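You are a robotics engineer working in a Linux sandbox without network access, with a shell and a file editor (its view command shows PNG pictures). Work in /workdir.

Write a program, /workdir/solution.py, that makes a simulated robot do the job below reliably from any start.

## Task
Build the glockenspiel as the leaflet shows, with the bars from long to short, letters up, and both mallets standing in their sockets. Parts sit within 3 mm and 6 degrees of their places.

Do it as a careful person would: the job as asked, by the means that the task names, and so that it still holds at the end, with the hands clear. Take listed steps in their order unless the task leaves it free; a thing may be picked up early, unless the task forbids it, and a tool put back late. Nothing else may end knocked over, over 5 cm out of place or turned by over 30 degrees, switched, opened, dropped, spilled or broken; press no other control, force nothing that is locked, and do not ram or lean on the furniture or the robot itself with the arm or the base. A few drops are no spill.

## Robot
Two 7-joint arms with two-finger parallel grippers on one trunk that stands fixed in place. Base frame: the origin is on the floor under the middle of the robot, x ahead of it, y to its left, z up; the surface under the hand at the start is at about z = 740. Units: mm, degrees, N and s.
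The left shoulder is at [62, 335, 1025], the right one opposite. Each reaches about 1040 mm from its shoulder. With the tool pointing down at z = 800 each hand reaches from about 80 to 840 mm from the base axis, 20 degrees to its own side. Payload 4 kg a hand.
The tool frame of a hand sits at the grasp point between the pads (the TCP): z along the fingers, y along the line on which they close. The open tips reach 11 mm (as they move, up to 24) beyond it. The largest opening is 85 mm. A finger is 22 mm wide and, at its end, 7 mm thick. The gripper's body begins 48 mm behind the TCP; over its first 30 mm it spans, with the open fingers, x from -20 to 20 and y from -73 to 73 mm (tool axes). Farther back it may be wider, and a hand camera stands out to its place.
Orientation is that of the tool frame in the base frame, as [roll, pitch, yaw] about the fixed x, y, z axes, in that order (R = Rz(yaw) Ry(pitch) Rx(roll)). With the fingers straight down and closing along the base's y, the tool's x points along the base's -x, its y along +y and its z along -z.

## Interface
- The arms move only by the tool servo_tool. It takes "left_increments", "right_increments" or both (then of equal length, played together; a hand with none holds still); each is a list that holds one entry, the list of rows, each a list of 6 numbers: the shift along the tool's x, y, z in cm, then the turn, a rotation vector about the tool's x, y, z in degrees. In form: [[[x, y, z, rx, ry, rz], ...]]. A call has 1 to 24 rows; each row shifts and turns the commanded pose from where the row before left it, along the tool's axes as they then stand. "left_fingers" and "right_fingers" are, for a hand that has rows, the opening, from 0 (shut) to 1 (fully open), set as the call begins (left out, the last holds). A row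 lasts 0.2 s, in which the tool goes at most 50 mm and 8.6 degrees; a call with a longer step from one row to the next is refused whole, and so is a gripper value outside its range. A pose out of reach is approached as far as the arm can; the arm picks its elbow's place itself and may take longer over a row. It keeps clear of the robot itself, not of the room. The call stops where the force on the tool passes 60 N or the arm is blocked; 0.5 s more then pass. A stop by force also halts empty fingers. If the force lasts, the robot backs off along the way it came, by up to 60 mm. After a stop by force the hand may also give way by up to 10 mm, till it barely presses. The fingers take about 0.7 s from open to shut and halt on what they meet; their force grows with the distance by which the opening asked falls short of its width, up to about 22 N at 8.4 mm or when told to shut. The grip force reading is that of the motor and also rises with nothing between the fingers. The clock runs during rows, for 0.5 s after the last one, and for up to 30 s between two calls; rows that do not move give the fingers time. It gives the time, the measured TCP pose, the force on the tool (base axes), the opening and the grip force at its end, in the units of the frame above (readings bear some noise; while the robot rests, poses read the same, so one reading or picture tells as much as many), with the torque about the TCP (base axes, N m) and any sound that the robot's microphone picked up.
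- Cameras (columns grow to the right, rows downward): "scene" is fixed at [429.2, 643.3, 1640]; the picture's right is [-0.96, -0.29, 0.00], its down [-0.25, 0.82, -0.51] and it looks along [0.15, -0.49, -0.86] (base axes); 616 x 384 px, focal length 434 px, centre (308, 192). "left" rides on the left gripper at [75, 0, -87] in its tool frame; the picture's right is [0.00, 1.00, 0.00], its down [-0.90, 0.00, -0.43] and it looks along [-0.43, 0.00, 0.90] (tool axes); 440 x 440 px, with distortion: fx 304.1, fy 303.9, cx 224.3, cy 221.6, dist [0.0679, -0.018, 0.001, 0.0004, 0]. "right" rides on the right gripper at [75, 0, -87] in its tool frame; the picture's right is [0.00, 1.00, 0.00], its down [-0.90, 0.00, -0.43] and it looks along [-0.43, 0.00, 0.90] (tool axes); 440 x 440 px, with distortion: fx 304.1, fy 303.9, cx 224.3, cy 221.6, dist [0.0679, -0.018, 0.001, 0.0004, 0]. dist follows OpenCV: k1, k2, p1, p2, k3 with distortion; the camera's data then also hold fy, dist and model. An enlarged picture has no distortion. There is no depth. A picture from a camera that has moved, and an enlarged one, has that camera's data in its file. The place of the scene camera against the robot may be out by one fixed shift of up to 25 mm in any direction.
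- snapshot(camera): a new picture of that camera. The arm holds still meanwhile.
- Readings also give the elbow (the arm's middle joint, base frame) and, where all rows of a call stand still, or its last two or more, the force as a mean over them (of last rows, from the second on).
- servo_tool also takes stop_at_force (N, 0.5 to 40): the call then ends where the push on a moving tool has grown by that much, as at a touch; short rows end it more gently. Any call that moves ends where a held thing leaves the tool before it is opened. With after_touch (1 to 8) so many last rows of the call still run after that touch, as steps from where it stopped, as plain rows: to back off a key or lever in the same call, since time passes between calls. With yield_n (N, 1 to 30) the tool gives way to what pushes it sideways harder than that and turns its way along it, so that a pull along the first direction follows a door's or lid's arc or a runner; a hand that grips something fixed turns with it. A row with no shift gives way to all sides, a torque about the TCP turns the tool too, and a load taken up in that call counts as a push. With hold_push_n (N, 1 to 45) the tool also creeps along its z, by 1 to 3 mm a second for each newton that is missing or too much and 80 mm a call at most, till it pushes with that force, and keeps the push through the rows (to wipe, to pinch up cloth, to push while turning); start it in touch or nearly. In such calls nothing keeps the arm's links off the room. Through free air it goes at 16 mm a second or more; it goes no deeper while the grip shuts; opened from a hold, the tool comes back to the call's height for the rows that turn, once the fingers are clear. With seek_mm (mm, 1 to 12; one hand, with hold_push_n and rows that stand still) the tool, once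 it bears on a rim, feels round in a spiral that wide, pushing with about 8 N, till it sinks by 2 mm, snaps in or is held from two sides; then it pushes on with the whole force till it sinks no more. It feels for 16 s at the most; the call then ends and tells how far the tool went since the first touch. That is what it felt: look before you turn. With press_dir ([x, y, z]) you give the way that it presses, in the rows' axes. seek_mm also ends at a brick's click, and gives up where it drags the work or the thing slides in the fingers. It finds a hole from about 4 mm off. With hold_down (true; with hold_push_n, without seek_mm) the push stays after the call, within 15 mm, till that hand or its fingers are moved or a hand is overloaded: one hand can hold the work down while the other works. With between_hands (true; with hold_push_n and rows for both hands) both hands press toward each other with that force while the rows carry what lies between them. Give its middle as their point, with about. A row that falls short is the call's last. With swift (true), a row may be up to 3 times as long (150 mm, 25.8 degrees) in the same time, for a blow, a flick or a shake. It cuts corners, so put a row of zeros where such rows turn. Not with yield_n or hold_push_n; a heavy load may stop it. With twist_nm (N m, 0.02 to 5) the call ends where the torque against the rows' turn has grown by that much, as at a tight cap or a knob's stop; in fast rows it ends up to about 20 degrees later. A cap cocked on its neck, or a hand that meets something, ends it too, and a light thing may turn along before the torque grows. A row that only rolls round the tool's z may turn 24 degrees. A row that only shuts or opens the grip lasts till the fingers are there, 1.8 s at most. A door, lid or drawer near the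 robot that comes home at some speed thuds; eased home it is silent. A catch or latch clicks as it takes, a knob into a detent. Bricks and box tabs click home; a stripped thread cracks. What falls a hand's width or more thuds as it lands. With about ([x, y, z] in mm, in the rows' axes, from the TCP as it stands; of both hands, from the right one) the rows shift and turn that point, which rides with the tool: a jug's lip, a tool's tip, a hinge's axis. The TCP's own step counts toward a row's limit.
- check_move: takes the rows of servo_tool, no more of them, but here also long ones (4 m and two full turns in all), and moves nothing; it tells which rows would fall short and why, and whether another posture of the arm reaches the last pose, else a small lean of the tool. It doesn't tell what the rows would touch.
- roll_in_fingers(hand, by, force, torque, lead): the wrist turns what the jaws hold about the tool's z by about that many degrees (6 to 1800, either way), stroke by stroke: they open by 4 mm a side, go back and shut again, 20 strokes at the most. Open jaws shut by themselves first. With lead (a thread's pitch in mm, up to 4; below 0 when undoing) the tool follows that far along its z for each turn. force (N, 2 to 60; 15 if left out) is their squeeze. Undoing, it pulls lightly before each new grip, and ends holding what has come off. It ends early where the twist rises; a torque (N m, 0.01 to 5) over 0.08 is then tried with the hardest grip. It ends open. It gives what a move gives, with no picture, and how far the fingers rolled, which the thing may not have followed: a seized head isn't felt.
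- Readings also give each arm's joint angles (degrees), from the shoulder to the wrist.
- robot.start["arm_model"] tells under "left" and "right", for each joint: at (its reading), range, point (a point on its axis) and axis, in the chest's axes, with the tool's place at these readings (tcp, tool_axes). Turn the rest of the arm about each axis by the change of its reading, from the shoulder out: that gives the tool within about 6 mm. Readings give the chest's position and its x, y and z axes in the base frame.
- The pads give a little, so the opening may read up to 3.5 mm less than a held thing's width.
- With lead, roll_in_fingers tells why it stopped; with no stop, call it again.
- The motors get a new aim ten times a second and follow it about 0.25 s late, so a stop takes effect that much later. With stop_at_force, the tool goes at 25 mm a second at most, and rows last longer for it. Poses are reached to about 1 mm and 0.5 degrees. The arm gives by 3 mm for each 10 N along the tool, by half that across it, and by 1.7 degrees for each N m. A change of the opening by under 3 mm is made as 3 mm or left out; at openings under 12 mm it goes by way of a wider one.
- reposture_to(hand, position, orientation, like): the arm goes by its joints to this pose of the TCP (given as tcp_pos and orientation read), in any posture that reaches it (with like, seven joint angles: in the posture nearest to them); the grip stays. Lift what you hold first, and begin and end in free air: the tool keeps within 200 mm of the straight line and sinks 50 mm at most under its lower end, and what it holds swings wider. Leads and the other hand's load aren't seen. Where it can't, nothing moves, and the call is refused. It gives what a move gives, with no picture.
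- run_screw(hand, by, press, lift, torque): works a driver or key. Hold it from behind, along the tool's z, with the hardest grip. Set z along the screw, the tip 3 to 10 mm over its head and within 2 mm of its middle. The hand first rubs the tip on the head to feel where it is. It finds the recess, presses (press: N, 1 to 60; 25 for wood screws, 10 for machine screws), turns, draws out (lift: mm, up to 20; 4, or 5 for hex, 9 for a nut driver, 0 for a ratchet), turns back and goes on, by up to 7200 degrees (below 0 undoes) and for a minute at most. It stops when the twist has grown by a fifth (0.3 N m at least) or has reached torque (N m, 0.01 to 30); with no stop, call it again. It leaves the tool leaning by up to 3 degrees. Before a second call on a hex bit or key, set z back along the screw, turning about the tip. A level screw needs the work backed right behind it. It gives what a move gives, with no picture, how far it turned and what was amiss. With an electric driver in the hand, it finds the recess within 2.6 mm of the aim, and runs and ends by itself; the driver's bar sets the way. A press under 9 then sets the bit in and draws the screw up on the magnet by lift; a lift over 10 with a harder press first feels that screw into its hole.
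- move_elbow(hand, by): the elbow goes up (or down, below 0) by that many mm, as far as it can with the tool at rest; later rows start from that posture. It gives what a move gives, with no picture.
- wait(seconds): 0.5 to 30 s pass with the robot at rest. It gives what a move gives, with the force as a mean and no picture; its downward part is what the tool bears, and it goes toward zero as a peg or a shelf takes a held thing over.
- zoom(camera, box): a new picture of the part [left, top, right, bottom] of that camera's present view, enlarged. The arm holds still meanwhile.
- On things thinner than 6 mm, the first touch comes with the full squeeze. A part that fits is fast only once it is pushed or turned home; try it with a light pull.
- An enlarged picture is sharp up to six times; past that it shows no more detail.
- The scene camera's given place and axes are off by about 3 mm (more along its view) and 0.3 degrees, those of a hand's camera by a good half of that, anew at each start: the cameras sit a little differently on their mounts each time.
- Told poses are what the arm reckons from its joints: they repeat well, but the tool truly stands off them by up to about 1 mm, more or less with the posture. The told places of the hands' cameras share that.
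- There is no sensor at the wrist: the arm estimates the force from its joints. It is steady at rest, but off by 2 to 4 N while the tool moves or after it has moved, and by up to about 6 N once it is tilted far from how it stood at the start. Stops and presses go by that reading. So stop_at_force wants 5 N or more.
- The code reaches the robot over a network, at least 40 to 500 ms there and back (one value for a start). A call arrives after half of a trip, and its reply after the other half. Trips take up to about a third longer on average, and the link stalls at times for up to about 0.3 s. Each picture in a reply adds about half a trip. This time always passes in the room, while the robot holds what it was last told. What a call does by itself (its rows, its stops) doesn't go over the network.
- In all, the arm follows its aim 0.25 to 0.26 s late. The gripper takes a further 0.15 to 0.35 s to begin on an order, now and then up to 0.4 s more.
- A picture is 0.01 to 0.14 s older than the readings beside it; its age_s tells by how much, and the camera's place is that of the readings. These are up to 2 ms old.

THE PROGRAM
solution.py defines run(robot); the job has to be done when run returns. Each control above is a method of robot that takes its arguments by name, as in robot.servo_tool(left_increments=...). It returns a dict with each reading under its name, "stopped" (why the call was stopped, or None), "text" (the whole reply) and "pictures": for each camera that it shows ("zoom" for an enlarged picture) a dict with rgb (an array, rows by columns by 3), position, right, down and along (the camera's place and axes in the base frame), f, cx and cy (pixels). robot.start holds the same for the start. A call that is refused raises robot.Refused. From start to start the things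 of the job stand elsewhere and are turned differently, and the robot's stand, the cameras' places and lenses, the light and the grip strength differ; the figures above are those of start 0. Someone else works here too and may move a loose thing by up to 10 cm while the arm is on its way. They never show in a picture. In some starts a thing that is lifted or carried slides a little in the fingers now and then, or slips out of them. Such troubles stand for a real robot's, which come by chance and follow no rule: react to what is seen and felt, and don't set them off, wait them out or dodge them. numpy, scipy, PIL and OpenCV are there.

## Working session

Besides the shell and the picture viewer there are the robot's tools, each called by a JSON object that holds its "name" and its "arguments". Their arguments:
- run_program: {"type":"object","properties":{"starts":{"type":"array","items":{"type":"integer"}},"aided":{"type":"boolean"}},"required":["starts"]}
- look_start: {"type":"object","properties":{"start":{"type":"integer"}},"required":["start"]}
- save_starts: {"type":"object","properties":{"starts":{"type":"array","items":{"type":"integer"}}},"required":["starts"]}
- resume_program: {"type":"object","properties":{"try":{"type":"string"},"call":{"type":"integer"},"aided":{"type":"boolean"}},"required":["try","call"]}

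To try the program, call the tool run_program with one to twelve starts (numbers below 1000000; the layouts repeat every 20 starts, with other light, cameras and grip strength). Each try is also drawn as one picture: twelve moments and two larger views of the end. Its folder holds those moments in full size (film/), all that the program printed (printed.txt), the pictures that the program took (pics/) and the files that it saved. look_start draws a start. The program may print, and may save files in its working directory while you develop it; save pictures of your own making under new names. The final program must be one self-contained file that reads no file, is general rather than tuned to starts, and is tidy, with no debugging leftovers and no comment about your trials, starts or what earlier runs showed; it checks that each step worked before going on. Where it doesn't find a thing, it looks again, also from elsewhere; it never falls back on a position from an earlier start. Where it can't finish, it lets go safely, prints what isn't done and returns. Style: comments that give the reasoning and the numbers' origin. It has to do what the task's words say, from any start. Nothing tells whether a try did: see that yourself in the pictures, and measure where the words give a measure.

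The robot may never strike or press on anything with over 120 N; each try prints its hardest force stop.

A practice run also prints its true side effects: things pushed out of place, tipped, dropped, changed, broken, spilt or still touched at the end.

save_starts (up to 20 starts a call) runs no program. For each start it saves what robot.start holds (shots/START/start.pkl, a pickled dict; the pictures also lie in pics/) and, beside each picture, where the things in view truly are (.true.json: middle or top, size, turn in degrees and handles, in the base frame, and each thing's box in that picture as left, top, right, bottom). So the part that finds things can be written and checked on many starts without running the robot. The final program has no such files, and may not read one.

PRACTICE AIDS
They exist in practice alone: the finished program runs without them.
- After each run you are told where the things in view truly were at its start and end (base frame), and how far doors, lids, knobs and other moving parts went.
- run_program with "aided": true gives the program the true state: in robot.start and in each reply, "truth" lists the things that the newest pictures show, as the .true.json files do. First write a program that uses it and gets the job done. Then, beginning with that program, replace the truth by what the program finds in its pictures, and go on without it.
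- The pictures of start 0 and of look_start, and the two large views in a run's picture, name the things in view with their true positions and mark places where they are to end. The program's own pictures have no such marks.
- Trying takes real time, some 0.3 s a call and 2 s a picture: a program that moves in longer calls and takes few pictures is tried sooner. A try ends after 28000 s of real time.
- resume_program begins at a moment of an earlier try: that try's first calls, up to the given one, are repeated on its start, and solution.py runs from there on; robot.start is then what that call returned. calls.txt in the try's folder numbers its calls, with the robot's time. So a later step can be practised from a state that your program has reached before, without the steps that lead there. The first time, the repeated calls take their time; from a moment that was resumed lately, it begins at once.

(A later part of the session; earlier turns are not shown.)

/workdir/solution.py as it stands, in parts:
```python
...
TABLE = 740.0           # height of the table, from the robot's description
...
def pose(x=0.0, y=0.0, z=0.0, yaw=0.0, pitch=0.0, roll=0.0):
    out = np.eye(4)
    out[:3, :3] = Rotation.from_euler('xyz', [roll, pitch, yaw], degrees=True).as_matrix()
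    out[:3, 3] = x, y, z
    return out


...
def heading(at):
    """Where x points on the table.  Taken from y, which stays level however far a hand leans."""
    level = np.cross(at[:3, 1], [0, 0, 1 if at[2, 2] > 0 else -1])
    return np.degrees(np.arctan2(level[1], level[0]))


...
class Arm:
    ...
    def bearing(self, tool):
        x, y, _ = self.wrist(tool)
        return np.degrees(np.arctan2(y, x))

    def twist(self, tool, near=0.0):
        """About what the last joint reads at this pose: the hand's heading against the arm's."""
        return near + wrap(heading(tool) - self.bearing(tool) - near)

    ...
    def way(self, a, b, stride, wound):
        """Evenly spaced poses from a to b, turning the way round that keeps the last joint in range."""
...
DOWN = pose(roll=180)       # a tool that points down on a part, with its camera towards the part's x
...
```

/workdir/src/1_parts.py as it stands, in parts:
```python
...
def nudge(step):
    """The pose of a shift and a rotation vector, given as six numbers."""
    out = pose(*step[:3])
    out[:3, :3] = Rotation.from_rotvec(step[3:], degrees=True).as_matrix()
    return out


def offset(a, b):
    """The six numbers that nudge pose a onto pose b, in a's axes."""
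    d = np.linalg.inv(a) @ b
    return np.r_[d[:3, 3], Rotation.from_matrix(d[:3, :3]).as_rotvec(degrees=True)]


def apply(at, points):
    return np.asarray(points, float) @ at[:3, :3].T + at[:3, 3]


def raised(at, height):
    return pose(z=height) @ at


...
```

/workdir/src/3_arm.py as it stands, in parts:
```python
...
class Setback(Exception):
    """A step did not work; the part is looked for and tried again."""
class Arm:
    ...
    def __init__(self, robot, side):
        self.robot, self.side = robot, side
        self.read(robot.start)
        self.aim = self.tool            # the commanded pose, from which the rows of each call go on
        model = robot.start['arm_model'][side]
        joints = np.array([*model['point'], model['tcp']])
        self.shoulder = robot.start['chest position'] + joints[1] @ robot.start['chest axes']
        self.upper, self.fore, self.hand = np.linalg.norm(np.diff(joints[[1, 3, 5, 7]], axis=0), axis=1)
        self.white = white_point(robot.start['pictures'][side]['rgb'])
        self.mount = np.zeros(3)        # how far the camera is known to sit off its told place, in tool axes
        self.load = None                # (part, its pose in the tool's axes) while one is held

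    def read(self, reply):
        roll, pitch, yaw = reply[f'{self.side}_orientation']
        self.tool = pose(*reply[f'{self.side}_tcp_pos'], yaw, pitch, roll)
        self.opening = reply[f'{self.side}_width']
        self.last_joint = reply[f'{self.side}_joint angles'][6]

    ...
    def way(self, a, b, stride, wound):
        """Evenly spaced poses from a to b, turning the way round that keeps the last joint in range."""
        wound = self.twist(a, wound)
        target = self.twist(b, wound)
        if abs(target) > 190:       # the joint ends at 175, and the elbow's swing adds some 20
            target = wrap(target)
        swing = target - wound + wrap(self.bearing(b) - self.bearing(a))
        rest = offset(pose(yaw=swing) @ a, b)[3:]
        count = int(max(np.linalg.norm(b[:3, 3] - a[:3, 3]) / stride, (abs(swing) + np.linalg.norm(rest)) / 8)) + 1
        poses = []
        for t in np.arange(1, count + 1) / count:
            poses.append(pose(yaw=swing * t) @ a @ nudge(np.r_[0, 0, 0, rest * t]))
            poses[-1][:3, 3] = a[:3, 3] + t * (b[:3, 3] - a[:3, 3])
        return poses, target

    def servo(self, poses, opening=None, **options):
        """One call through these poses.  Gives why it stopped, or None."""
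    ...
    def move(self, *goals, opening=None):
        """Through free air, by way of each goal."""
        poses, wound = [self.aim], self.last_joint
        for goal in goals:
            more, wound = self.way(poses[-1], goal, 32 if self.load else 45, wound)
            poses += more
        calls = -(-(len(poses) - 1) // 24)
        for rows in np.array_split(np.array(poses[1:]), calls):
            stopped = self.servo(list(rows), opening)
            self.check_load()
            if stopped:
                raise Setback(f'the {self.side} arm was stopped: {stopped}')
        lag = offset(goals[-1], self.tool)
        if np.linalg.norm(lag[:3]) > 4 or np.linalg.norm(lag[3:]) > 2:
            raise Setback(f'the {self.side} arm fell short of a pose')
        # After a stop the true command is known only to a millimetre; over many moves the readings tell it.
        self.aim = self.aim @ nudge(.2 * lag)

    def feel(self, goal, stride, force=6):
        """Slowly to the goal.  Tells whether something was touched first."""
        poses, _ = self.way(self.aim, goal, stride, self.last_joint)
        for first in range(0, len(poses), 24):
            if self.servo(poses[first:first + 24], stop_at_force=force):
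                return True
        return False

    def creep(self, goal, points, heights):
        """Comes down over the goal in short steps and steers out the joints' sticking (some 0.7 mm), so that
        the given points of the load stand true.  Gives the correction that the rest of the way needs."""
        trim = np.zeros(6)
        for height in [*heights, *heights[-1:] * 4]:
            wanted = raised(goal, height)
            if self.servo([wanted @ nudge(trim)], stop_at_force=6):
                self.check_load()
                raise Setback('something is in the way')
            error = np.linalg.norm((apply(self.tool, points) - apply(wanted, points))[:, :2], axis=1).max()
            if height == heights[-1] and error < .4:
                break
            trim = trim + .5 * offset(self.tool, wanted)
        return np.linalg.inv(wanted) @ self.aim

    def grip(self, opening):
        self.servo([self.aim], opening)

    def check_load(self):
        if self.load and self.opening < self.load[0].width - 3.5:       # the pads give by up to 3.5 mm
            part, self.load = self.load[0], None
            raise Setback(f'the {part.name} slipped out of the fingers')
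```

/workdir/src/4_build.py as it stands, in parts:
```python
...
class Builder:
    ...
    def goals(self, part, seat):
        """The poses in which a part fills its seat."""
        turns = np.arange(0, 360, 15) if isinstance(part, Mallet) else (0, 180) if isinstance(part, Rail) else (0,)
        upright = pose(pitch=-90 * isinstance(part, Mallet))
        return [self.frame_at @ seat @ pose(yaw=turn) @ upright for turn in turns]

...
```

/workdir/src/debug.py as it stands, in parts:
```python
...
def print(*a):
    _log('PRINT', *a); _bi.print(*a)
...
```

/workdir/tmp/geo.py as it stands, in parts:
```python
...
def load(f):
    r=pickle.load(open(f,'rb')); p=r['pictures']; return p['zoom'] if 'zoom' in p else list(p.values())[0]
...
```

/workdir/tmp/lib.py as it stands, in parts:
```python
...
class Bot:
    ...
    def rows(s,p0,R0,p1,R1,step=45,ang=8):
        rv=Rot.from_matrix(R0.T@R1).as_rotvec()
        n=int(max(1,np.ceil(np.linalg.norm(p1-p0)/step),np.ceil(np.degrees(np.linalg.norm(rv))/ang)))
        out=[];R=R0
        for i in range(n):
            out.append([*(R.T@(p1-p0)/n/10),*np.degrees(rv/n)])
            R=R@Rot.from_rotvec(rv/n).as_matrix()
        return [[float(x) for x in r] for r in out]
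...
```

```bash
cd /workdir; cat src/4_build.py src/debug.py build.sh; ls runs; cat runs/006_start12/log.txt | head -30
```

```text
# ---------------------------------------------------------------- building

TRAVEL = TABLE + 115        # TCP height at which finger tips and loads clear the tallest pins by 30 mm
DOWN = pose(roll=180)       # a tool that points down on a part, with its camera towards the part's x


def grasp(flip, lean, depth, along=0.0):
    """A tool pose in a part's axes.  The hand leans towards its camera by `lean`, and the lowest corner of
    its 22 mm wide finger tips lies `depth` under the part's origin."""
    sine = np.sin(np.radians(lean))
    return pose(yaw=flip) @ pose(along - 10 * sine, 0, 11 * abs(sine) - depth, pitch=lean) @ pose(z=finger_reach(15)) @ DOWN


def at_travel_height(tool, height=TRAVEL):
    return raised(tool, max(0, height - tool[2, 3]))


def forward(tool, distance):
    """The tool, shifted level towards its camera's side."""
    return pose(*distance * pose(yaw=heading(tool))[:3, 0]) @ tool


class Builder:
    def __init__(self, robot):
        self.arms = [Arm(robot, side) for side in ('left', 'right')]
        self.frame, self.frame_at = Frame(), None
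        self.sights = [arm.picture(robot.start['pictures'][arm.side]) for arm in self.arms]     # wide views, newest first
        self.back = 0.0         # the farthest x at which a part was seen; the leaflet stands behind that
        self.active = None

    # ------------------------------------------------------------ getting about

    def crowding(self, tool):
        """Cost of coming near the table or the leaflet, which leans back by 25 degrees and is 280 mm tall."""
        balls, radii = apply(tool, Arm.BULK[:, :3]), Arm.BULK[:, 3]
        heights = balls[:, 2] - TABLE
        into_leaflet = (balls[:, 0] + radii - self.back - .45 * heights)[heights - radii < 280]
        if (heights - radii).min() < MAT + RIBS or into_leaflet.max(initial=0) > 30:
            return np.inf
        return into_leaflet.max(initial=0) / 10

    def cost(self, arm, *tools):
        return sum(arm.strain(tool) + self.crowding(tool) for tool in tools)

    def use(self, arm):
        """Only one arm works at a time; the other waits high up on its own side."""
        if self.active is not arm:
            for other in self.arms:
                if other is not arm:
                    side = np.sign(other.shoulder[1])
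                    rest = pose(400, side * 520, TABLE + 260, yaw=other.bearing(other.aim) + .5 * other.twist(other.aim, other.last_joint)) @ DOWN
                    self.travel(other, rest)
            self.active = arm

    def travel(self, arm, goal, opening=None, height=TRAVEL):
        """Straight up, across and straight down."""
        way = [at_travel_height(tool, height) for tool in (arm.aim, goal)]
        arm.move(*way, goal, opening=opening)

    # ------------------------------------------------------------ finding things

    def survey(self, x, y, turn=0, arms=None):
        """A new wide view with (x, y) in the part of the picture that the fingers leave free."""
        options = []
        for arm in arms or self.arms:
            for yaw in np.arange(0, 360, 30):
                for lean in (0, -15, -25):
                    turned = pose(x, y, TABLE + 20, yaw=yaw, pitch=lean) @ DOWN
                    tool = turned @ pose(*(-380 * unit((-.2, 0, 1)) - Arm.CAMERA))
                    off_turn = abs(wrap(arm.twist(tool) - turn))
                    options.append((self.cost(arm, tool) + off_turn / 40 - lean / 25 + (arm is not self.active), arm, tool))
        cost, arm, tool = min(options, key=lambda option: option[0])
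        if np.isinf(cost):
            return None
        self.use(arm)
        self.travel(arm, tool, opening=None if arm.load else 85)
        self.sights.insert(0, arm.look())
        return self.sights[0]

    def spot(self, picture, shapes):
        """The best match in a picture, as (shape, pose), leaving out what is already on the frame."""
        found = [(quality, shape, at) for shape in shapes for quality, at in locate(picture, shape)
                 if quality > .7 and not self.is_fitted(shape, at)]
        return max(found, key=lambda f: f[0])[1:] if found else None

    def is_fitted(self, shape, at):
        return any(type(part) is type(shape) and np.linalg.norm((self.frame_at @ seat - at)[:3, 3]) < 15
                   for part, seat in self.frame.fitted)

    def find(self, shapes, near=None, arms=None):
        """Goes through the wide views at hand, then takes new ones: round the place where the thing
        was last seen, and all over the table, from two sides."""
        if near is None:
            for picture in self.sights:
                if found := self.spot(picture, shapes):
                    return found
        places = [(x, y) for y in (0, -300, 300) for x in (450, 620, 330)]
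        if near is not None:
            places = [near[:2, 3]] * 2 + sorted(places, key=lambda p: np.linalg.norm(p - near[:2, 3]))
        for k, (x, y) in enumerate(places + places):
            picture = self.survey(x, y, turn=90 * (k % 2), arms=arms)
            if picture and (found := self.spot(picture, shapes)):
                return found
        raise Setback(f'the {shapes[0].name} is not to be seen')

    def find_frame(self, arms=None):
        _, self.frame_at = self.find([self.frame], self.frame_at, arms)
        self.note_extent(self.frame, self.frame_at)

    def note_extent(self, shape, at):
        for middle, half in shape.solids_at(at):
            self.back = max(self.back, middle[0, 3] + np.abs(middle[0, :3]) @ half)

    def see_load(self, arm, picture):
        """Measures how the part sits in the fingers.  It may have slid or swivelled between the pads."""
        part, held = arm.load
        at = align(picture, part, arm.tool @ held, (8, 4, 0, 0, 0, 1))
        at, quality = fit([picture], part, at, (3, 2, 2, .1, 2, 1))
        if quality < .75:
            at = align(picture, part, arm.tool @ held, (16, 0, 6, 0, 14, 0))
            at, quality = fit([picture], part, at, (4, 2, 3, .1, 4, 1))
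        if quality < .55:
            raise Setback(f'the {part.name} is not to be made out in the fingers')
        arm.load = part, np.linalg.inv(arm.tool) @ at
        return at

    def see_frame(self, arm, picture):
        """Measures the frame in this picture.  Tells whether it still stands about where it stood."""
        solids = arm.load[0].solids_at(arm.tool @ arm.load[1]) if arm.load else ()
        at = align(picture, self.frame, self.frame_at, (8, 8, 0, 0, 0, 1.5), solids)
        at, quality = fit([picture], self.frame, at, (3, 3, 3, 0, 0, 1), solids)
        if quality > .55:
            self.frame_at = at
        return quality > .55

    # ------------------------------------------------------------ taking a part

    def grasps(self, part, attempt):
        """The grasps that suit a part, each with a cost: a leaning hand reaches farther but holds less well."""
        if isinstance(part, Mallet):        # leaning towards the head, the hand still slopes down once it is upright
            return [(grasp(0, lean, 9.5), abs(lean - 25) / 10) for lean in (25, 15, 5)]
        leans = (0, -10, -20, -28, -35, 10, 20)
        if isinstance(part, Rail):          # the tips have to stay over the wall that the rail comes to lie on
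            along = (0, 30, -30)[attempt % 3]
            return [(grasp(flip, lean, -2, along), abs(lean) / 6 + (lean > 0)) for flip in (0, 180) for lean in leans]
        return [(grasp(flip, lean, 3 + abs(lean) / 20), abs(lean) / 10 + (lean > 0)) for flip in (0, 180) for lean in leans]

    def goals(self, part, seat):
        """The poses in which a part fills its seat."""
        turns = np.arange(0, 360, 15) if isinstance(part, Mallet) else (0, 180) if isinstance(part, Rail) else (0,)
        upright = pose(pitch=-90 * isinstance(part, Mallet))
        return [self.frame_at @ seat @ pose(yaw=turn) @ upright for turn in turns]

    def hover(self, part, tool):
        """Where the hand, on its way to a grasp, sees the whole part."""
        return forward(raised(tool, 150), 30) if isinstance(part, Rail) else raised(tool, 65)

    def outlook(self, part, tool):
        """Where the hand, on its way to a seat, sees it past the fingers and the load."""
        if isinstance(part, Mallet):
            return forward(raised(tool, 45), -130) @ pose(y=30)
        if isinstance(part, Rail):      # over the trough, with one end of the frame in view
            towards_middle = -(np.linalg.inv(self.frame_at) @ tool)[1, 3] * self.frame_at[:3, 1]
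            return pose(*towards_middle) @ forward(raised(tool, 110), 50)
        return forward(raised(tool, 38), -30)

    def placing_cost(self, arm, part, tool):
        cost = self.cost(arm, tool, self.outlook(part, tool))
        if isinstance(part, Mallet):    # a mallet that already stands has to be ahead of the fingers or beside them
            for other, seat in self.frame.fitted:
                if isinstance(other, Mallet):
                    ahead = (self.frame_at @ seat - tool)[:2, 3] @ unit(tool[:2, 2])
                    cost += np.inf if ahead < 0 else 0
        return cost

    def plan(self, part, at, goals, attempt):
        """The arm and the grasp that take the part from `at` to one of the goals most easily."""
        options = [(np.inf, None, None)]
        for arm in self.arms:
            for hold, cost in self.grasps(part, attempt):
                cost += self.cost(arm, at @ hold, self.hover(part, at @ hold)) + .5 * (arm is not self.active)
                if np.isfinite(cost):
                    options.append((cost + min(self.placing_cost(arm, part, goal @ hold) for goal in goals), arm, hold))
        return min(options, key=lambda option: option[0])

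    def pick(self, arm, part, at, hold):
        """Looks once more from just above, takes the part and lifts it."""
        self.use(arm)
        self.travel(arm, self.hover(part, at @ hold), opening=part.width + 14)
        picture = arm.look()
        seen, quality = fit([picture], part, align(picture, part, at, (9, 9, 0, 0, 0, 3)), (4, 4, 4, 0, 0, 2))
        if quality < .7:
            raise Setback(f'the {part.name} no longer lies where it was seen')
        too_high = seen[2, 3] - TABLE - part.rests[0]
        if abs(too_high) < 4:       # on its ribs its height is known, so the difference is the camera's
            arm.mount += arm.tool[:3, :3].T @ (0, 0, -too_high)
            seen = raised(seen, -too_high)
        goal = seen @ hold
        arm.move(raised(goal, 32))
        if arm.feel(raised(goal, 8), 4) or arm.feel(goal, 1.5):
            if arm.tool[2, 3] - goal[2, 3] > 6:
                raise Setback(f'something is in the way of the fingers at the {part.name}')
            arm.move(raised(arm.aim, 1.5))      # the tips go out by a millimetre as they shut
        arm.grip(0)
        if abs(arm.opening - part.width) > 3.5:
            raise Setback(f'the fingers missed the {part.name}')
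        held = np.linalg.inv(arm.tool) @ seen
        # The flat pads have centred and squared the part; what the camera saw off centre is its own error.
        off = offset(np.linalg.inv(hold), held)
        arm.load = part, np.linalg.inv(hold) @ nudge(off * (1, 0, 1, 0, 1, 0))
        arm.move(at_travel_height(arm.aim))
        self.see_load(arm, arm.look())
        sideways = arm.load[1][1, 3]
        arm.mount[1] -= sideways
        arm.load = part, pose(y=-sideways) @ arm.load[1]

    # ------------------------------------------------------------ putting it on

    def exact_goal(self, arm, picture, part, goal):
        """A bar goes by the pins themselves, as each rail has a third of a millimetre of play on its dowels."""
        if not isinstance(part, Bar):
            return goal
        solids = [*part.solids_at(arm.tool @ arm.load[1]), *self.frame.solids_at(self.frame_at)]
        pins = []
        for rail, seat in sorted(self.frame.fitted[:2], key=lambda f: -f[1][1, 3]):
            at, _ = fit([picture], rail, self.frame_at @ seat, (.3, .3, .05, 0, 0, .06), solids)
            pins.append(apply(at, (Rail.pins[part.index], 0, FELT_TOP)))
        x, y, _ = pins[0] - pins[1]
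        return pose(*np.mean(pins, 0), yaw=np.degrees(np.arctan2(y, x)))

    def insert(self, arm, part, seat):
        """Carries the part to its seat and threads it on.  Tells whether it went on; if not, it is still held."""
        costs = [self.placing_cost(arm, part, goal @ np.linalg.inv(arm.load[1])) for goal in self.goals(part, seat)]
        if np.isinf(min(costs)):
            raise Setback(f'the {part.name} cannot be put on as it is held')
        choice = int(np.argmin(costs))
        tool = self.goals(part, seat)[choice] @ np.linalg.inv(arm.load[1])
        if isinstance(part, Mallet):    # high enough for the tip to pass over the pins as it swings down
            self.travel(arm, self.outlook(part, tool), height=TABLE + 200)
        else:
            self.travel(arm, self.outlook(part, tool))
        picture = arm.look()
        self.see_load(arm, picture)
        if not self.see_frame(arm, picture):
            self.find_frame([arm])
            return False
        goal = self.exact_goal(arm, picture, part, self.goals(part, seat)[choice])
        held = arm.load[1]
        tool = goal @ np.linalg.inv(held)
        if isinstance(part, Mallet):
            points, entry, end = part.tip[None], 0, -26
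        elif isinstance(part, Rail):
            points, entry, end = part.holes, DOWEL_TOP - WALL_TOP, .5
        else:       # the bars lie 4.5 mm apart, so the finger tips have to stay over the neighbour's top
            corners = apply(tool, [(x, 0, finger_reach(BAR_WIDTH)) for x in (-11, 11)])
            under = goal[2, 3] - corners[:, 2].min()
            points, entry, end = part.holes, PIN_TOP - FELT_TOP, under + BAR_THICK + .7 if part.index else .5
        arm.move(raised(tool, entry + 30), raised(tool, entry + 9))
        trim = arm.creep(tool, apply(held, points), entry + np.array([6, 4, 2.5]))
        arm.feel(raised(tool, end) @ trim, 1.2)
        arm.check_load()
        at = self.see_load(arm, arm.look())
        error = apply(at, points) - apply(goal, points)
        if (error[:, 2] < entry - 3).all() and np.linalg.norm(error[:, :2], axis=1).max() < 2.5:
            return True
        arm.move(raised(arm.aim, 30))
        return False

    def release(self, arm):
        part, arm.load = arm.load[0], None
        arm.grip(part.width + 10)
        if isinstance(part, Mallet):
            arm.move(arm.aim @ pose(z=-25), raised(arm.aim @ pose(z=-70), 30))
        else:
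            arm.move(raised(arm.aim, 20))

    def seated(self, arm, part, seat):
        """Looks whether the part lies on its seat."""
        if isinstance(part, Mallet):
            return True
        arm.move(self.outlook(part, raised(arm.aim, -20)), opening=60)
        picture = arm.look()
        self.frame.fitted.append((part, seat))
        there = self.see_frame(arm, picture)
        self.frame.fitted.pop()
        at, quality = fit([picture], part, self.frame_at @ seat, (1, 1, 3, 2, 2, 1), self.frame.solids_at(self.frame_at))
        off = offset(self.frame_at @ seat, at)
        return there and quality > .6 and np.abs(off).max() < 2

    def put_on(self, part, seat):
        near = None
        for attempt in range(4):
            try:
                _, at = self.find([part], near)
                self.note_extent(part, at)
                near = at
                if isinstance(part, Bar) and at[0, 0] < 0:
                    at = at @ pose(yaw=180)
                cost, arm, hold = self.plan(part, at, self.goals(part, seat), attempt)
                if np.isinf(cost):
                    raise Setback(f'the {part.name} is out of reach')
                self.pick(arm, part, at, hold)
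                self.sights = [p for p in self.sights if isinstance(part, Bar)]
                if not any(self.insert(arm, part, seat) for _ in range(4)):
                    raise RuntimeError(f'the {part.name} does not go on')
                self.release(arm)
                if self.seated(arm, part, seat):
                    self.frame.fitted.append((part, seat @ pose(pitch=-90 * isinstance(part, Mallet))))
                    return
                raise RuntimeError(f'the {part.name} does not sit right')
            except Setback as setback:
                print(setback)
                if self.active.load:
                    raise RuntimeError('still held')
                self.active.move(at_travel_height(self.active.aim))
        raise RuntimeError(f'the {part.name} is not on')

    def build(self):
        for picture in self.sights:
            for shape in (Rail(), Bar(0), Bar(4), Bar(6)):
                for _, at in locate(picture, shape, 2):
                    self.note_extent(shape, at)
        self.find_frame()
        for seat in Rail.seats:
            self.put_on(Rail(), seat)
        for index in range(11):
            self.put_on(Bar(index), Bar(index).seat)
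        for x, y in SOCKETS:
            self.put_on(Mallet(), pose(x, y, SOCKET_TOP - Mallet.tip[0]))


def run(robot):
    Builder(robot).build()


# ================= development hooks (not part of the final program)
import pickle as _pk, sys as _sys, traceback as _tb, builtins as _bi, time as _time
_L = open('log.txt', 'w'); _N = [0]; _ST = {'t': 0, 'calls': 0, 'truth': None}
def _log(*a):
    _bi.print('%5.0f' % _ST['t'], *a, file=_L, flush=True)
def print(*a):
    _log('PRINT', *a); _bi.print(*a)
def _f(v): return '[' + ' '.join('%.2f' % x for x in v) + ']'
def _p(T): return '[%.1f %.1f %.1f|%.1f %.1f %.1f]' % (*T[:3, 3], *Rotation.from_matrix(T[:3, :3]).as_euler('xyz', degrees=True))
_look = Arm.look
def _look2(self):
    pic = _look(self); _N[0] += 1; pic.n = _N[0]
    d = dict(pic.__dict__); d['rgb'] = np.float16(d['rgb']); d.pop('hsv'); d['tool'] = self.tool; d['opening'] = self.opening
    _pk.dump(d, open('p%03d.pkl' % pic.n, 'wb')); _log('look', pic.n, self.side, _p(self.tool), self.opening)
    return pic
Arm.look = _look2
_fit = fit; _FITS = []
def fit(pictures, shape, at, doubts, solids=()):
    out, q = _fit(pictures, shape, at, doubts, solids); n = getattr(pictures[0], 'n', 0); who = _sys._getframe(1).f_code.co_name
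    if who != 'locate' or q > .5: _log('  fit', n, who, shape.name, 'q=%.2f' % q, _p(out), 'moved', _f(offset(at, out)))
    desc = lambda s: (type(s).__name__, getattr(s, 'index', None), [(desc(p), a) for p, a in getattr(s, 'fitted', [])])
    _FITS.append((n, who, desc(shape), at, out, q, list(solids), doubts))
    return out, q
_servo = Arm.servo
def _servo2(self, poses, opening=None, **o):
    s = _servo(self, poses, opening, **o); r = self._reply
    _log('servo', _ST['calls'], _sys._getframe(1).f_code.co_name, self.side[0], len(poses), _p(self.tool), 'lag', _f(offset(poses[-1], self.tool)), 'w', self.opening,
         'F', r[self.side + '_contact_force'], 'q', [int(x) for x in r[self.side + '_joint angles']], s or '', [l for l in r['text'].split('\n') if 'sound' in l or 'heard' in l] or '')
    return s
Arm.servo = _servo2
_read = Arm.read
def _read2(self, reply):
    self._reply = reply; _ST['t'] = reply.get('t', _ST['t']); _read(self, reply)
Arm.read = _read2
def _trace(name):
    f = getattr(Builder, name)
    def g(self, *a, **k):
        _log('>>', name, *[getattr(x, 'name', getattr(x, 'side', '')) for x in a]); r = f(self, *a, **k)
        if name == 'see_load': _log('   held', _p(a[0].load[1]), 'mount', _f(a[0].mount))
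        elif name == 'plan': _log('   plan', r[0], r[1] and r[1].side, r[1] and _p(r[2]))
        elif isinstance(r, (bool, np.bool_)): _log('<<', name, r)
        return r
    setattr(Builder, name, g)
for _n in ('put_on', 'pick', 'insert', 'seated', 'see_load', 'plan', 'survey'): _trace(_n)
class _Count:
    def __init__(s, r): s.r = r; s.start = r.start; s.Refused = r.Refused
    def __getattr__(s, k):
        f = getattr(s.r, k)
        def g(**a):
            _ST['calls'] += 1; r = f(**a)
            if r.get('truth'): _ST['truth'] = r['truth']
            return r
        return g
_run = run
def run(robot):
    t0 = _time.time()
    try: _run(_Count(robot))
    except Exception: print(_tb.format_exc()[-500:])
    _pk.dump(_FITS, open('fits.pkl', 'wb')); _log('real', _time.time() - t0)
#!/bin/bash
cd /workdir; cat src/[1-9]_*.py > solution.py; [ "$1" = dev ] && cat src/debug.py >> solution.py; python3 -m py_compile solution.py
002_start1
003_start0
004_start12
005_start12
006_start12
    0   fit 0 locate 130 mm red bar q=1.00 [571.2 259.5 754.4|-0.0 -0.0 177.1] moved [-1.26 0.54 0.35 -0.00 -0.00 0.09]
    0   fit 0 locate 130 mm red bar q=0.53 [388.8 217.4 742.9|-0.0 0.0 177.0] moved [2.33 -0.73 2.94 -0.00 0.00 0.00]
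    0   fit 0 locate 110 mm teal bar q=1.00 [576.5 360.0 753.8|0.0 0.0 177.0] moved [-1.45 -0.04 -0.24 0.00 0.00 -0.00]
    0   fit 0 locate 100 mm purple bar q=1.00 [566.0 159.3 754.8|0.0 0.0 177.0] moved [-1.05 0.77 0.77 0.00 0.00 0.00]
    0   fit 0 locate pin rail q=0.96 [519.9 -364.1 753.5|-0.0 0.0 3.5] moved [-0.20 -0.10 -0.55 -0.00 0.00 0.48]
    0   fit 0 locate pin rail q=0.93 [517.0 -314.2 753.5|0.0 0.0 3.4] moved [-0.63 -0.20 -0.52 0.00 0.00 0.43]
    0   fit 0 locate frame q=0.88 [500.0 -81.7 739.3|-0.0 0.0 -1.8] moved [0.05 -0.38 -0.70 -0.00 0.00 0.30]
    0 >> put_on pin rail 
    0   fit 0 locate pin rail q=0.96 [519.9 -364.1 753.5|-0.0 0.0 3.5] moved [-0.20 -0.10 -0.55 -0.00 0.00 0.48]
    0   fit 0 locate pin rail q=0.93 [517.0 -314.2 753.5|0.0 0.0 3.4] moved [-0.63 -0.20 -0.52 0.00 0.00 0.43]
    0 >> plan pin rail   
    0    plan 0.5 right [0.0 0.0 26.1|180.0 0.0 0.0]
    0 >> pick right pin rail  
   13 servo 1 move l 21 [476.1 258.2 1022.6|179.7 0.0 111.4] lag [-1.91 0.50 0.10 -0.23 0.25 -95.75] w 85.1 F [-1.0, -0.6, 0.2] q [-27, 68, -119, 89, 66, 117, 175]  
   13 PRINT  s = _servo(self, poses, opening, **o); r = self._reply
  File "solution.py", line 594, in servo
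    reply = self.robot.servo_tool(**options)
  File "solution.py", line 1040, in g
    _ST['calls'] += 1; r = f(**a)
                           ~^^^^^
           ~~~~~~~~~~~~^^
Refused: row 1 steps farther than a row can; nothing moved

   13 real 15.839539766311646
```

```bash
cd /workdir; python3 - <<'E'
import re
p='src/3_arm.py'; s=open(p).read()
s=s.replace("""        if abs(target) > 190:       # the joint ends at 175, and the elbow's swing adds some 20
""","""        if abs(target) > max(190, abs(wound) + 5):      # the joint ends at 175, and the elbow's swing adds some 20
""")
s=s.replace("""            if stopped:
                raise Setback(f'the {self.side} arm was stopped: {stopped}')
        lag = offset(goals[-1], self.tool)
        if np.linalg.norm(lag[:3]) > 4 or np.linalg.norm(lag[3:]) > 2:
            raise Setback(f'the {self.side} arm fell short of a pose')
        # After a stop the true command is known only to a millimetre; over many moves the readings tell it.
        self.aim = self.aim @ nudge(.2 * lag)
""","""            if stopped or not np.allclose(self.aim, rows[-1]):
                raise Setback(f'the {self.side} arm fell short of a pose: {stopped or "out of reach"}')
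        # After a stop the true command is known only to a millimetre; over many moves the readings tell it.
        self.aim = self.aim @ nudge(.2 * offset(self.aim, self.tool))
""")
open(p,'w').write(s)
E
./build.sh dev
```

```text
(no output)
```

{"name": "run_program", "arguments": {"starts": [12]}}

```text
start 12: the program ran to its end; ended at 12 s after 1 calls; force stops 0; side effects: none; picture: runs/007_start12/film.png
truly, at the start (base frame, mm): glockenspiel frame middle [501.0, -58.0, 763.0], turned -2.0 degrees; pin rail middle [516.0, -313.0, 768.0], turned 3.0 degrees; pin rail middle [519.0, -363.0, 768.0], turned 3.0 degrees; long red chime bar middle [570.0, 260.0, 756.0], turned -93.0 degrees; long orange chime bar middle [406.0, 268.0, 756.0], turned -93.0 degrees; long yellow chime bar middle [431.0, -265.0, 756.0], turned -87.0 degrees; long green chime bar middle [401.0, 169.0, 756.0], turned -93.0 degrees; teal chime bar middle [575.0, 360.0, 756.0], turned -93.0 degrees; blue chime bar middle [411.0, 368.0, 756.0], turned -93.0 degrees; purple chime bar middle [565.0, 160.0, 756.0], turned -93.0 degrees; short red chime bar middle [404.0, 219.0, 756.0], turned -93.0 degrees; short orange chime bar middle [573.0, 310.0, 756.0], turned -93.0 degrees; short yellow chime bar middle [409.0, 318.0, 756.0], turned -93.0 degrees; short green chime bar middle [568.0, 210.0, 756.0], turned -93.0 degrees; wooden mallet middle [519.0, -415.0, 757.0], turned -87.0 degrees; wooden mallet middle [522.0, -460.0, 757.0], turned -87.0 degrees
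truly, at the end (base frame, mm): glockenspiel frame middle [501.0, -58.0, 763.0], turned -2.0 degrees; pin rail middle [516.0, -313.0, 768.0], turned 3.0 degrees; pin rail middle [519.0, -363.0, 768.0], turned 3.0 degrees; long red chime bar middle [570.0, 260.0, 756.0], turned -93.0 degrees; long orange chime bar middle [406.0, 268.0, 756.0], turned -93.0 degrees; long yellow chime bar middle [431.0, -265.0, 756.0], turned -87.0 degrees; long green chime bar middle [401.0, 169.0, 756.0], turned -93.0 degrees; teal chime bar middle [575.0, 360.0, 756.0], turned -93.0 degrees; blue chime bar middle [411.0, 368.0, 756.0], turned -93.0 degrees; purple chime bar middle [565.0, 160.0, 756.0], turned -93.0 degrees; short red chime bar middle [404.0, 219.0, 756.0], turned -93.0 degrees; short orange chime bar middle [573.0, 310.0, 756.0], turned -93.0 degrees; short yellow chime bar middle [409.0, 318.0, 756.0], turned -93.0 degrees; short green chime bar middle [568.0, 210.0, 756.0], turned -93.0 degrees; wooden mallet middle [519.0, -415.0, 757.0], turned -87.0 degrees; wooden mallet middle [522.0, -460.0, 757.0], turned -87.0 degrees
the left arm fell short of a pose: out of reach
~~~~~~~^^
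  File "solution.py", line 977, in build
    self.put_on(Rail(), seat)
    ~~~~~~~~~~~^^^^^^^^^^^^^^
  File "solution.py", line 1025, in g
    _log('>>', name, *[getattr(x, 'name', getattr(x, 'side', '')) for x in a]); r = f(self, *a, **k)
                                                                                    ~^^^^^^^^^^^^^^^
  File "solution.py", line 965, in put_on
    if self.active.load:
       ^^^^^^^^^^^^^^^^
AttributeError: 'NoneType' object has no attribute 'load'
```

```bash
cd /workdir; tail -n 8 runs/007_start12/log.txt | cut -c1-250; cat runs/007_start12/calls.txt | cut -c1-600; python3 - <<'E'
import pickle
for i in range(20):
    s=pickle.load(open(f'/workdir/shots/{i}/start.pkl','rb'))
    print(i,s['left_tcp_pos'],s['left_orientation'],s['left_joint angles'],s['right_tcp_pos'],s['right_orientation'],s['right_joint angles'])
print(s['arm_model']['left'])
E
```

```text
    _log('>>', name, *[getattr(x, 'name', getattr(x, 'side', '')) for x in a]); r = f(self, *a, **k)
                                                                                    ~^^^^^^^^^^^^^^^
  File "solution.py", line 965, in put_on
    if self.active.load:
       ^^^^^^^^^^^^^^^^
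AttributeError: 'NoneType' object has no attribute 'load'

   12 real 17.154773235321045
1 11.7 s servo_tool
0 [480.2, 403.1, 1066.2] [180.0, 0.0, 179.9] [22.4, 18.9, 45.9, 84.9, -13.6, 81.8, -156.1] [453.9, -74.5, 1054.9] [-180.0, 0.0, 179.9] [22.2, 23.3, -16.5, 76.5, 6.6, 81.1, 141.5]
1 [464.0, 282.7, 1085.2] [-180.0, 0.0, -180.0] [-29.5, 19.7, -51.4, 83.0, 15.3, 84.5, 158.3] [441.5, -129.8, 1069.0] [-180.0, 0.0, 179.9] [0.4, 21.0, -39.8, 81.4, 13.4, 82.3, 139.8]
2 [458.1, 292.2, 1027.1] [-180.0, 0.0, 179.9] [-41.3, 29.6, -72.0, 92.6, 28.6, 79.0, 145.8] [528.4, -127.4, 1019.0] [179.9, 0.1, 180.0] [1.8, 33.9, -39.2, 72.2, 20.9, 80.7, 140.7]
3 [457.0, 351.9, 1019.6] [179.8, 0.1, -179.8] [123.8, -47.3, 80.9, 97.1, 46.7, 91.8, 134.6] [374.3, -34.5, 1078.1] [-180.0, 0.0, 179.9] [38.5, 16.8, -6.3, 80.7, 1.8, 82.5, 135.2]
4 [425.0, 174.8, 1075.3] [180.0, 0.0, 179.9] [1.9, 13.8, -27.0, 86.9, 6.3, 80.8, 150.8] [516.1, -170.3, 1026.8] [-180.0, 0.1, -180.0] [-5.1, 30.3, -41.1, 77.1, 19.8, 79.7, 144.4]
5 [476.6, 408.5, 1088.1] [179.9, 0.1, 180.0] [33.3, 23.1, 67.0, 82.4, -21.2, 88.1, -147.4] [450.5, -90.8, 1057.3] [179.9, 0.0, 180.0] [18.9, 21.8, -18.8, 78.4, 6.9, 80.8, 142.5]
6 [473.9, 456.5, 1063.9] [-180.0, 0.1, -180.0] [10.2, 18.8, 39.0, 83.9, -11.9, 81.4, -151.0] [375.0, -27.7, 1091.7] [180.0, 0.0, 180.0] [43.5, 17.0, -0.2, 77.7, 0.0, 85.3, 136.3]
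7 [453.5, 298.6, 1084.0] [-180.0, 0.1, 179.8] [-42.4, 24.6, -70.7, 85.1, 23.2, 86.5, 152.2] [439.8, -134.3, 1060.8] [179.9, 0.1, 180.0] [0.2, 20.5, -38.8, 83.4, 12.8, 80.4, 140.7]
8 [519.6, 544.3, 1016.4] [180.0, 0.0, -180.0] [-3.0, 31.1, 38.4, 75.3, -19.0, 79.9, -139.5] [375.9, 9.5, 1067.2] [180.0, 0.0, 180.0] [47.6, 21.2, 1.0, 76.2, -0.4, 82.6, 133.4]
9 [565.7, 325.1, 987.4] [180.0, 0.1, 180.0] [-32.4, 44.7, -66.5, 76.9, 40.5, 83.5, 148.3] [517.7, -165.6, 1007.8] [179.8, 0.1, 179.7] [-4.5, 31.3, -40.5, 79.1, 20.2, 76.7, 143.3]
10 [457.3, 293.5, 1020.0] [180.0, 0.0, 179.9] [132.6, -48.3, 80.1, 96.8, 47.4, 92.8, 125.8] [435.8, -145.3, 1085.9] [-180.0, 0.0, 179.9] [-3.4, 19.3, -42.3, 81.0, 12.9, 84.6, 141.5]
11 [473.9, 424.6, 1051.2] [-180.0, 0.0, 179.9] [11.2, 17.3, 33.3, 87.2, -9.6, 78.3, -157.1] [453.1, -75.7, 1026.4] [-180.0, -0.1, 179.9] [17.1, 25.0, -24.2, 80.5, 10.2, 76.7, 138.3]
12 [477.8, 259.2, 1022.7] [180.0, 0.0, -180.0] [-29.3, 27.8, -59.6, 89.0, 24.4, 77.2, 147.1] [509.2, -189.4, 1008.2] [-180.0, 0.0, 180.0] [-13.2, 32.5, -51.3, 81.9, 25.4, 77.6, 140.9]
13 [478.4, 258.2, 1022.0] [180.0, 0.0, 180.0] [-18.5, 22.0, -40.2, 89.3, 14.6, 74.0, 156.4] [445.5, -113.0, 1048.9] [180.0, 0.1, 180.0] [5.9, 22.3, -34.7, 82.3, 12.7, 79.3, 139.1]
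14 [454.4, 298.0, 1087.9] [-180.0, 0.0, -180.0] [-41.7, 24.2, -69.7, 84.3, 22.6, 87.0, 152.6] [507.0, -195.7, 988.0] [179.9, 0.1, -179.9] [-13.9, 32.6, -50.1, 85.4, 25.5, 73.8, 141.2]
15 [518.1, 353.2, 1029.2] [-180.0, 0.0, -180.0] [-42.2, 39.5, -73.8, 81.3, 37.7, 86.6, 150.2] [443.1, -122.7, 1037.6] [-180.0, 0.0, 180.0] [2.0, 22.6, -38.6, 85.1, 14.3, 77.3, 138.3]
16 [475.0, 264.0, 1031.1] [-179.9, 0.0, -180.0] [138.8, -47.4, 83.2, 91.6, 47.0, 93.8, 125.4] [450.0, -96.8, 1093.3] [-180.0, 0.0, 179.9] [16.0, 21.3, -22.9, 73.2, 8.1, 87.1, 142.1]
17 [491.3, 408.1, 1039.8] [180.0, 0.0, -180.0] [33.9, 29.8, 71.6, 86.9, -28.4, 83.7, -141.5] [376.7, -6.8, 1042.3] [179.9, 0.0, 179.9] [43.7, 20.3, -2.5, 82.2, 0.8, 77.5, 133.7]
18 [492.9, 229.4, 1023.0] [180.0, 0.0, -180.0] [-13.2, 24.5, -39.2, 85.5, 15.7, 75.5, 152.6] [534.2, -99.3, 989.0] [-180.0, 0.0, 180.0] [9.1, 35.7, -30.8, 72.2, 17.9, 76.8, 140.8]
19 [420.5, 186.7, 1079.7] [180.0, 0.1, 179.9] [-24.4, 21.1, -65.3, 87.1, 19.3, 84.0, 138.7] [496.5, -221.6, 1028.7] [-180.0, 0.1, 180.0] [-19.9, 29.5, -54.5, 83.5, 24.1, 79.3, 144.5]
{'at': [-24.36, 21.13, -65.25, 87.07, 19.26, 84.01, 138.65], 'range': [[-175.0, 175.0], [-126.0, 126.0], [-175.0, 175.0], [2.0, 145.0], [-175.0, 175.0], [-117.0, 117.0], [-175.0, 175.0]], 'point': [[60.0, 330.0, -128.4], [57.8, 334.9, 0.0], [124.2, 372.0, 196.2], [189.5, 398.6, 394.6], [341.2, 256.8, 375.2], [420.1, 187.0, 364.3], [420.3, 186.8, 196.8]], 'axis': [[0.0, 0.0, -1.0], [-0.4124, 0.911, 0.0], [0.3283, 0.1486, 0.9328], [0.599, 0.7308, -0.3273], [0.7462, -0.6578, -0.103], [0.6614, 0.7501, 0.0009], [0.0017, -0.0003, -1.0]], 'slides': [False, False, False, False, False, False, False], 'tcp': [420.5, 186.8, 54.8], 'tool_axes': [[-1.0, 0.001, -0.0017], [0.001, 1.0, -0.0003], [0.0017, -0.0003, -1.0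]]}
```

```bash
cd /workdir; grep servo runs/007_start12/log.txt | cut -c1-250; python3 - <<'E'
import pickle, numpy as np
src=open('/workdir/solution.py').read().split('# ================= dev')[0]
exec(src)
class R: pass
r=R(); r.start=pickle.load(open('/workdir/shots/12/start.pkl','rb'))
a=Arm(r,'left')
print(a.shoulder,a.upper,a.fore,a.hand,a.bearing(a.aim),a.twist(a.aim,a.last_joint),heading(a.aim))
rest = pose(400, 520, TABLE + 260, yaw=a.bearing(a.aim) + .5 * a.twist(a.aim, a.last_joint)) @ DOWN
print(heading(rest),a.twist(rest,190))
ps,w=a.way(a.aim,rest,45,a.last_joint)
print(len(ps),w,[round(heading(p)) for p in ps])
E
```

```text
   12 servo 1 move l 14 [430.9 409.5 1009.1|179.6 0.2 124.8] lag [-107.33 40.57 -9.10 -0.45 -0.05 -39.88] w 85.1 F [-1.3, 0.0, 0.0] q [-51, 70, -123, 99, 63, 117, 175]  
[  57.4  334.6 1024.7] 420.76297365619047 314.4197353856784 309.5000161550884 -10.16806253394346 190.16806253394347 -180.0
84.91596873302828 56.49567260320424
12 56.49567260320424 [172, 164, 156, 148, 140, 132, 125, 117, 109, 101, 93, 85]
```

```bash
cd /workdir; python3 - <<'E'
p='src/3_arm.py'; s=open(p).read()
s=s.replace("""        self.read(robot.start)
        self.aim = self.tool            # the commanded pose, from which the rows of each call go on
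        model = robot.start['arm_model'][side]
""","""        model = robot.start['arm_model'][side]
        self.sense = np.sign(model['axis'][6][2])       # the arms are mirror images; the hands point down
        self.read(robot.start)
        self.aim = self.tool            # the commanded pose, from which the rows of each call go on
""")
s=s.replace("self.last_joint = reply[f'{self.side}_joint angles'][6]","self.last_joint = self.sense * reply[f'{self.side}_joint angles'][6]")
open(p,'w').write(s)
E
./build.sh dev
```

```text
(no output)
```

{"name": "run_program", "arguments": {"starts": [12]}}

```text
start 12: the program ran to its end; ended at 36 s after 17 calls; force stops 0; side effects: glock rail is still touched; picture: runs/008_start12/film.png
truly, at the start (base frame, mm): glockenspiel frame middle [501.0, -58.0, 763.0], turned -2.0 degrees; pin rail middle [516.0, -313.0, 768.0], turned 3.0 degrees; pin rail middle [519.0, -363.0, 768.0], turned 3.0 degrees; long red chime bar middle [570.0, 260.0, 756.0], turned -93.0 degrees; long orange chime bar middle [406.0, 268.0, 756.0], turned -93.0 degrees; long yellow chime bar middle [431.0, -265.0, 756.0], turned -87.0 degrees; long green chime bar middle [401.0, 169.0, 756.0], turned -93.0 degrees; teal chime bar middle [575.0, 360.0, 756.0], turned -93.0 degrees; blue chime bar middle [411.0, 368.0, 756.0], turned -93.0 degrees; purple chime bar middle [565.0, 160.0, 756.0], turned -93.0 degrees; short red chime bar middle [404.0, 219.0, 756.0], turned -93.0 degrees; short orange chime bar middle [573.0, 310.0, 756.0], turned -93.0 degrees; short yellow chime bar middle [409.0, 318.0, 756.0], turned -93.0 degrees; short green chime bar middle [568.0, 210.0, 756.0], turned -93.0 degrees; wooden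 mallet middle [519.0, -415.0, 757.0], turned -87.0 degrees; wooden mallet middle [522.0, -460.0, 757.0], turned -87.0 degrees
truly, at the end (base frame, mm): glockenspiel frame middle [501.0, -58.0, 763.0], turned -2.0 degrees; pin rail middle [516.0, -313.0, 768.0], turned 3.0 degrees; pin rail middle [501.0, -50.0, 804.0], turned -5.0 degrees; long red chime bar middle [570.0, 260.0, 756.0], turned -93.0 degrees; long orange chime bar middle [406.0, 268.0, 756.0], turned -93.0 degrees; long yellow chime bar middle [431.0, -265.0, 756.0], turned -87.0 degrees; long green chime bar middle [401.0, 169.0, 756.0], turned -93.0 degrees; teal chime bar middle [575.0, 360.0, 756.0], turned -93.0 degrees; blue chime bar middle [411.0, 368.0, 756.0], turned -93.0 degrees; purple chime bar middle [565.0, 160.0, 756.0], turned -93.0 degrees; short red chime bar middle [404.0, 219.0, 756.0], turned -93.0 degrees; short orange chime bar middle [573.0, 310.0, 756.0], turned -93.0 degrees; short yellow chime bar middle [409.0, 318.0, 756.0], turned -93.0 degrees; short green chime bar middle [568.0, 210.0, 756.0], turned -93.0 degrees; wooden mallet middle [519.0, -415.0, 757.0], turned -87.0 degrees; wooden mallet middle [522.0, -460.0, 757.0], turned -87.0 degrees
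 s = _servo(self, poses, opening, **o); r = self._reply
  File "solution.py", line 595, in servo
    reply = self.robot.servo_tool(**options)
  File "solution.py", line 1038, in g
    _ST['calls'] += 1; r = f(**a)
                           ~^^^^^
           ~~~~~~~~~~~~^^
Refused: row 1 steps farther than a row can; nothing moved
```

```bash
cd /workdir; grep -v locate runs/008_start12/log.txt | head -50 | cut -c1-230
```

```text
    0 >> put_on pin rail 
    0 >> plan pin rail   
    0    plan 0.5 right [0.0 0.0 26.1|180.0 0.0 0.0]
    0 >> pick right pin rail  
   12 servo 1 move l 13 [399.5 520.2 999.9|179.9 0.1 -95.0] lag [-0.15 0.52 0.10 -0.10 -0.10 -0.08] w 85.1 F [-1.0, -0.2, -0.8] q [-57, 17, -36, 98, 11, 67, 112]  
   16 servo 2 move r 13 [531.3 -279.6 967.2|-180.0 0.0 88.0] lag [0.03 0.90 -0.06 0.00 0.00 -0.10] w 28.0 F [0.0, 1.8, -1.3] q [-11, 28, -26, 86, 13, 67, 70]  
   19 servo 3 move r 12 [549.9 -362.7 930.0|179.9 0.0 3.5] lag [0.04 0.42 -0.50 -0.10 0.00 -0.02] w 28.0 F [0.3, 0.4, -1.5] q [-6, 30, -4, 87, 2, 62, 5]  
   19 look 1 right [549.9 -362.7 930.0|179.9 0.0 3.5] 28.0
   19   fit 1 pick pin rail q=0.86 [518.5 -362.8 752.7|0.0 0.0 3.4] moved [-0.06 -0.07 -0.74 0.00 0.00 -0.11]
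   21 servo 5 move r 3 [518.1 -362.8 811.7|179.9 0.0 3.5] lag [-0.36 0.02 0.35 -0.10 0.00 -0.12] w 28.0 F [0.6, 1.1, 0.6] q [-6, 37, -3, 102, 3, 40, 4]  
   23 servo 6 feel r 6 [518.7 -362.8 788.1|179.9 0.0 3.6] lag [0.24 0.05 -0.05 -0.10 0.00 -0.22] w 28.0 F [1.6, 0.1, 0.8] q [-6, 40, -3, 102, 3, 37, 4]  
   25 servo 7 feel r 6 [518.8 -362.8 780.6|179.9 0.0 3.6] lag [0.34 0.06 -0.55 -0.10 0.00 -0.22] w 28.0 F [1.1, 0.5, -0.1] q [-6, 40, -3, 103, 3, 36, 4]  
   26 servo 8 grip r 1 [518.9 -362.8 780.6|179.9 0.0 3.6] lag [0.44 0.06 -0.55 -0.10 0.00 -0.22] w 14.0 F [0.7, 0.6, 1.3] q [-6, 40, -3, 103, 3, 36, 4]  
   28 servo 9 move r 3 [518.0 -362.8 856.3|179.9 0.0 3.6] lag [-0.46 0.01 -1.30 -0.10 0.00 -0.22] w 14.0 F [0.3, 0.4, -2.0] q [-6, 32, -3, 99, 3, 47, 5]  
   28 look 2 right [518.0 -362.8 856.3|179.9 0.0 3.6] 14.0
   28 >> see_load right 
   28   fit 2 see_load pin rail q=0.89 [517.6 -363.6 830.2|-0.1 -0.5 3.4] moved [0.58 -0.18 0.50 0.02 -0.53 0.31]
   28    held [-0.4 0.8 26.1|-180.0 0.5 0.2] mount [-0.00 0.00 -1.28]
   28 >> insert right pin rail 
   31 servo 11 move r 11 [550.1 -85.4 906.4|180.0 0.3 -4.6] lag [-0.40 -0.51 -0.50 0.02 0.23 -0.28] w 14.0 F [0.7, 0.0, -0.3] q [25, 39, -1, 76, 1, 64, -31]  
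   31 look 3 right [550.1 -85.4 906.4|180.0 0.3 -4.6] 14.0
   31 >> see_load right 
   31   fit 3 see_load pin rail q=0.91 [549.2 -85.5 880.6|0.0 -0.3 -4.7] moved [0.28 -0.13 0.35 0.02 -0.09 0.05]
   31    held [-0.8 0.1 25.8|-180.0 0.6 0.1] mount [-0.00 -0.76 -1.28]
   31   fit 3 see_frame frame q=0.72 [499.6 -79.8 741.4|-0.0 -0.0 -1.8] moved [-0.42 0.54 2.13 0.00 -0.00 -0.46]
   33 servo 13 move r 4 [501.6 -51.2 823.3|-179.9 0.4 -4.7] lag [0.07 0.43 -0.12 0.14 0.22 -0.19] w 14.0 F [-0.4, 0.2, 0.6] q [30, 42, -1, 87, 1, 50, -37]  
   34 servo 14 creep r 1 [501.8 -50.9 820.7|180.0 0.5 -4.7] lag [0.24 0.11 -0.52 0.04 0.12 -0.19] w 14.0 F [-1.0, 0.5, 0.2] q [30, 42, -1, 87, 1, 49, -37]  
   35 servo 15 creep r 1 [501.5 -51.1 818.3|179.8 0.8 -5.1] lag [0.08 0.39 -0.38 -0.14 -0.12 0.11] w 14.0 F [-0.8, -1.7, -0.5] q [30, 43, -1, 87, 1, 50, -38]  
   36 servo 16 creep r 1 [501.8 -49.7 816.2|179.8 0.8 -5.1] lag [0.25 -0.86 0.16 -0.21 -0.22 0.21] w 14.0 F [0.1, -1.5, -1.1] q [31, 43, -1, 87, 1, 50, -38]  
   36 PRINT  s = _servo(self, poses, opening, **o); r = self._reply
  File "solution.py", line 595, in servo
    reply = self.robot.servo_tool(**options)
  File "solution.py", line 1038, in g
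    _ST['calls'] += 1; r = f(**a)
                           ~^^^^^
           ~~~~~~~~~~~~^^
Refused: row 1 steps farther than a row can; nothing moved

   36 real 45.57867503166199
```

```bash
cd /workdir; python3 - <<'E'
p='src/3_arm.py'; s=open(p).read()
a=s.index("    def creep("); b=s.index("    def grip(")
s=s[:a]+'''    def creep(self, goal, points, heights):
        """Comes down over the goal in short steps and steers out the joints' sticking (some 0.7 mm), so that
        the given points of the load stand true.  Gives the goal as it has to be asked for."""
        for height in [*heights] + [heights[-1]] * 4:
            if self.servo([raised(goal, height)], stop_at_force=6):
                self.check_load()
                raise Setback('something is in the way')
            if height == heights[0]:
                wanted = apply(goal, points)
            errors = (wanted - apply(self.tool, points))[:, :2]
            if height == heights[-1] and np.linalg.norm(errors, axis=1).max() < .45:
                break
            arms = (wanted - wanted.mean(0))[:, :2]
            turn = np.degrees((arms[:, 0] * errors[:, 1] - arms[:, 1] * errors[:, 0]).sum() / ((arms ** 2).sum() + 1))
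            middle = pose(*wanted.mean(0))
            goal = middle @ pose(*.6 * errors.mean(0), 0, yaw=.6 * turn) @ np.linalg.inv(middle) @ goal
        return goal

'''+s[b:]
open(p,'w').write(s)
p='src/4_build.py'; s=open(p).read()
s=s.replace("""        trim = arm.creep(tool, apply(held, points), entry + np.array([6, 4, 2.5]))
        arm.feel(raised(tool, end) @ trim, 1.2)
""","""        tool = arm.creep(tool, apply(held, points), entry + np.array([6, 4, 2.5]))
        arm.feel(raised(tool, end), 1.2)
""")
open(p,'w').write(s)
E
./build.sh dev
```

```text
(no output)
```

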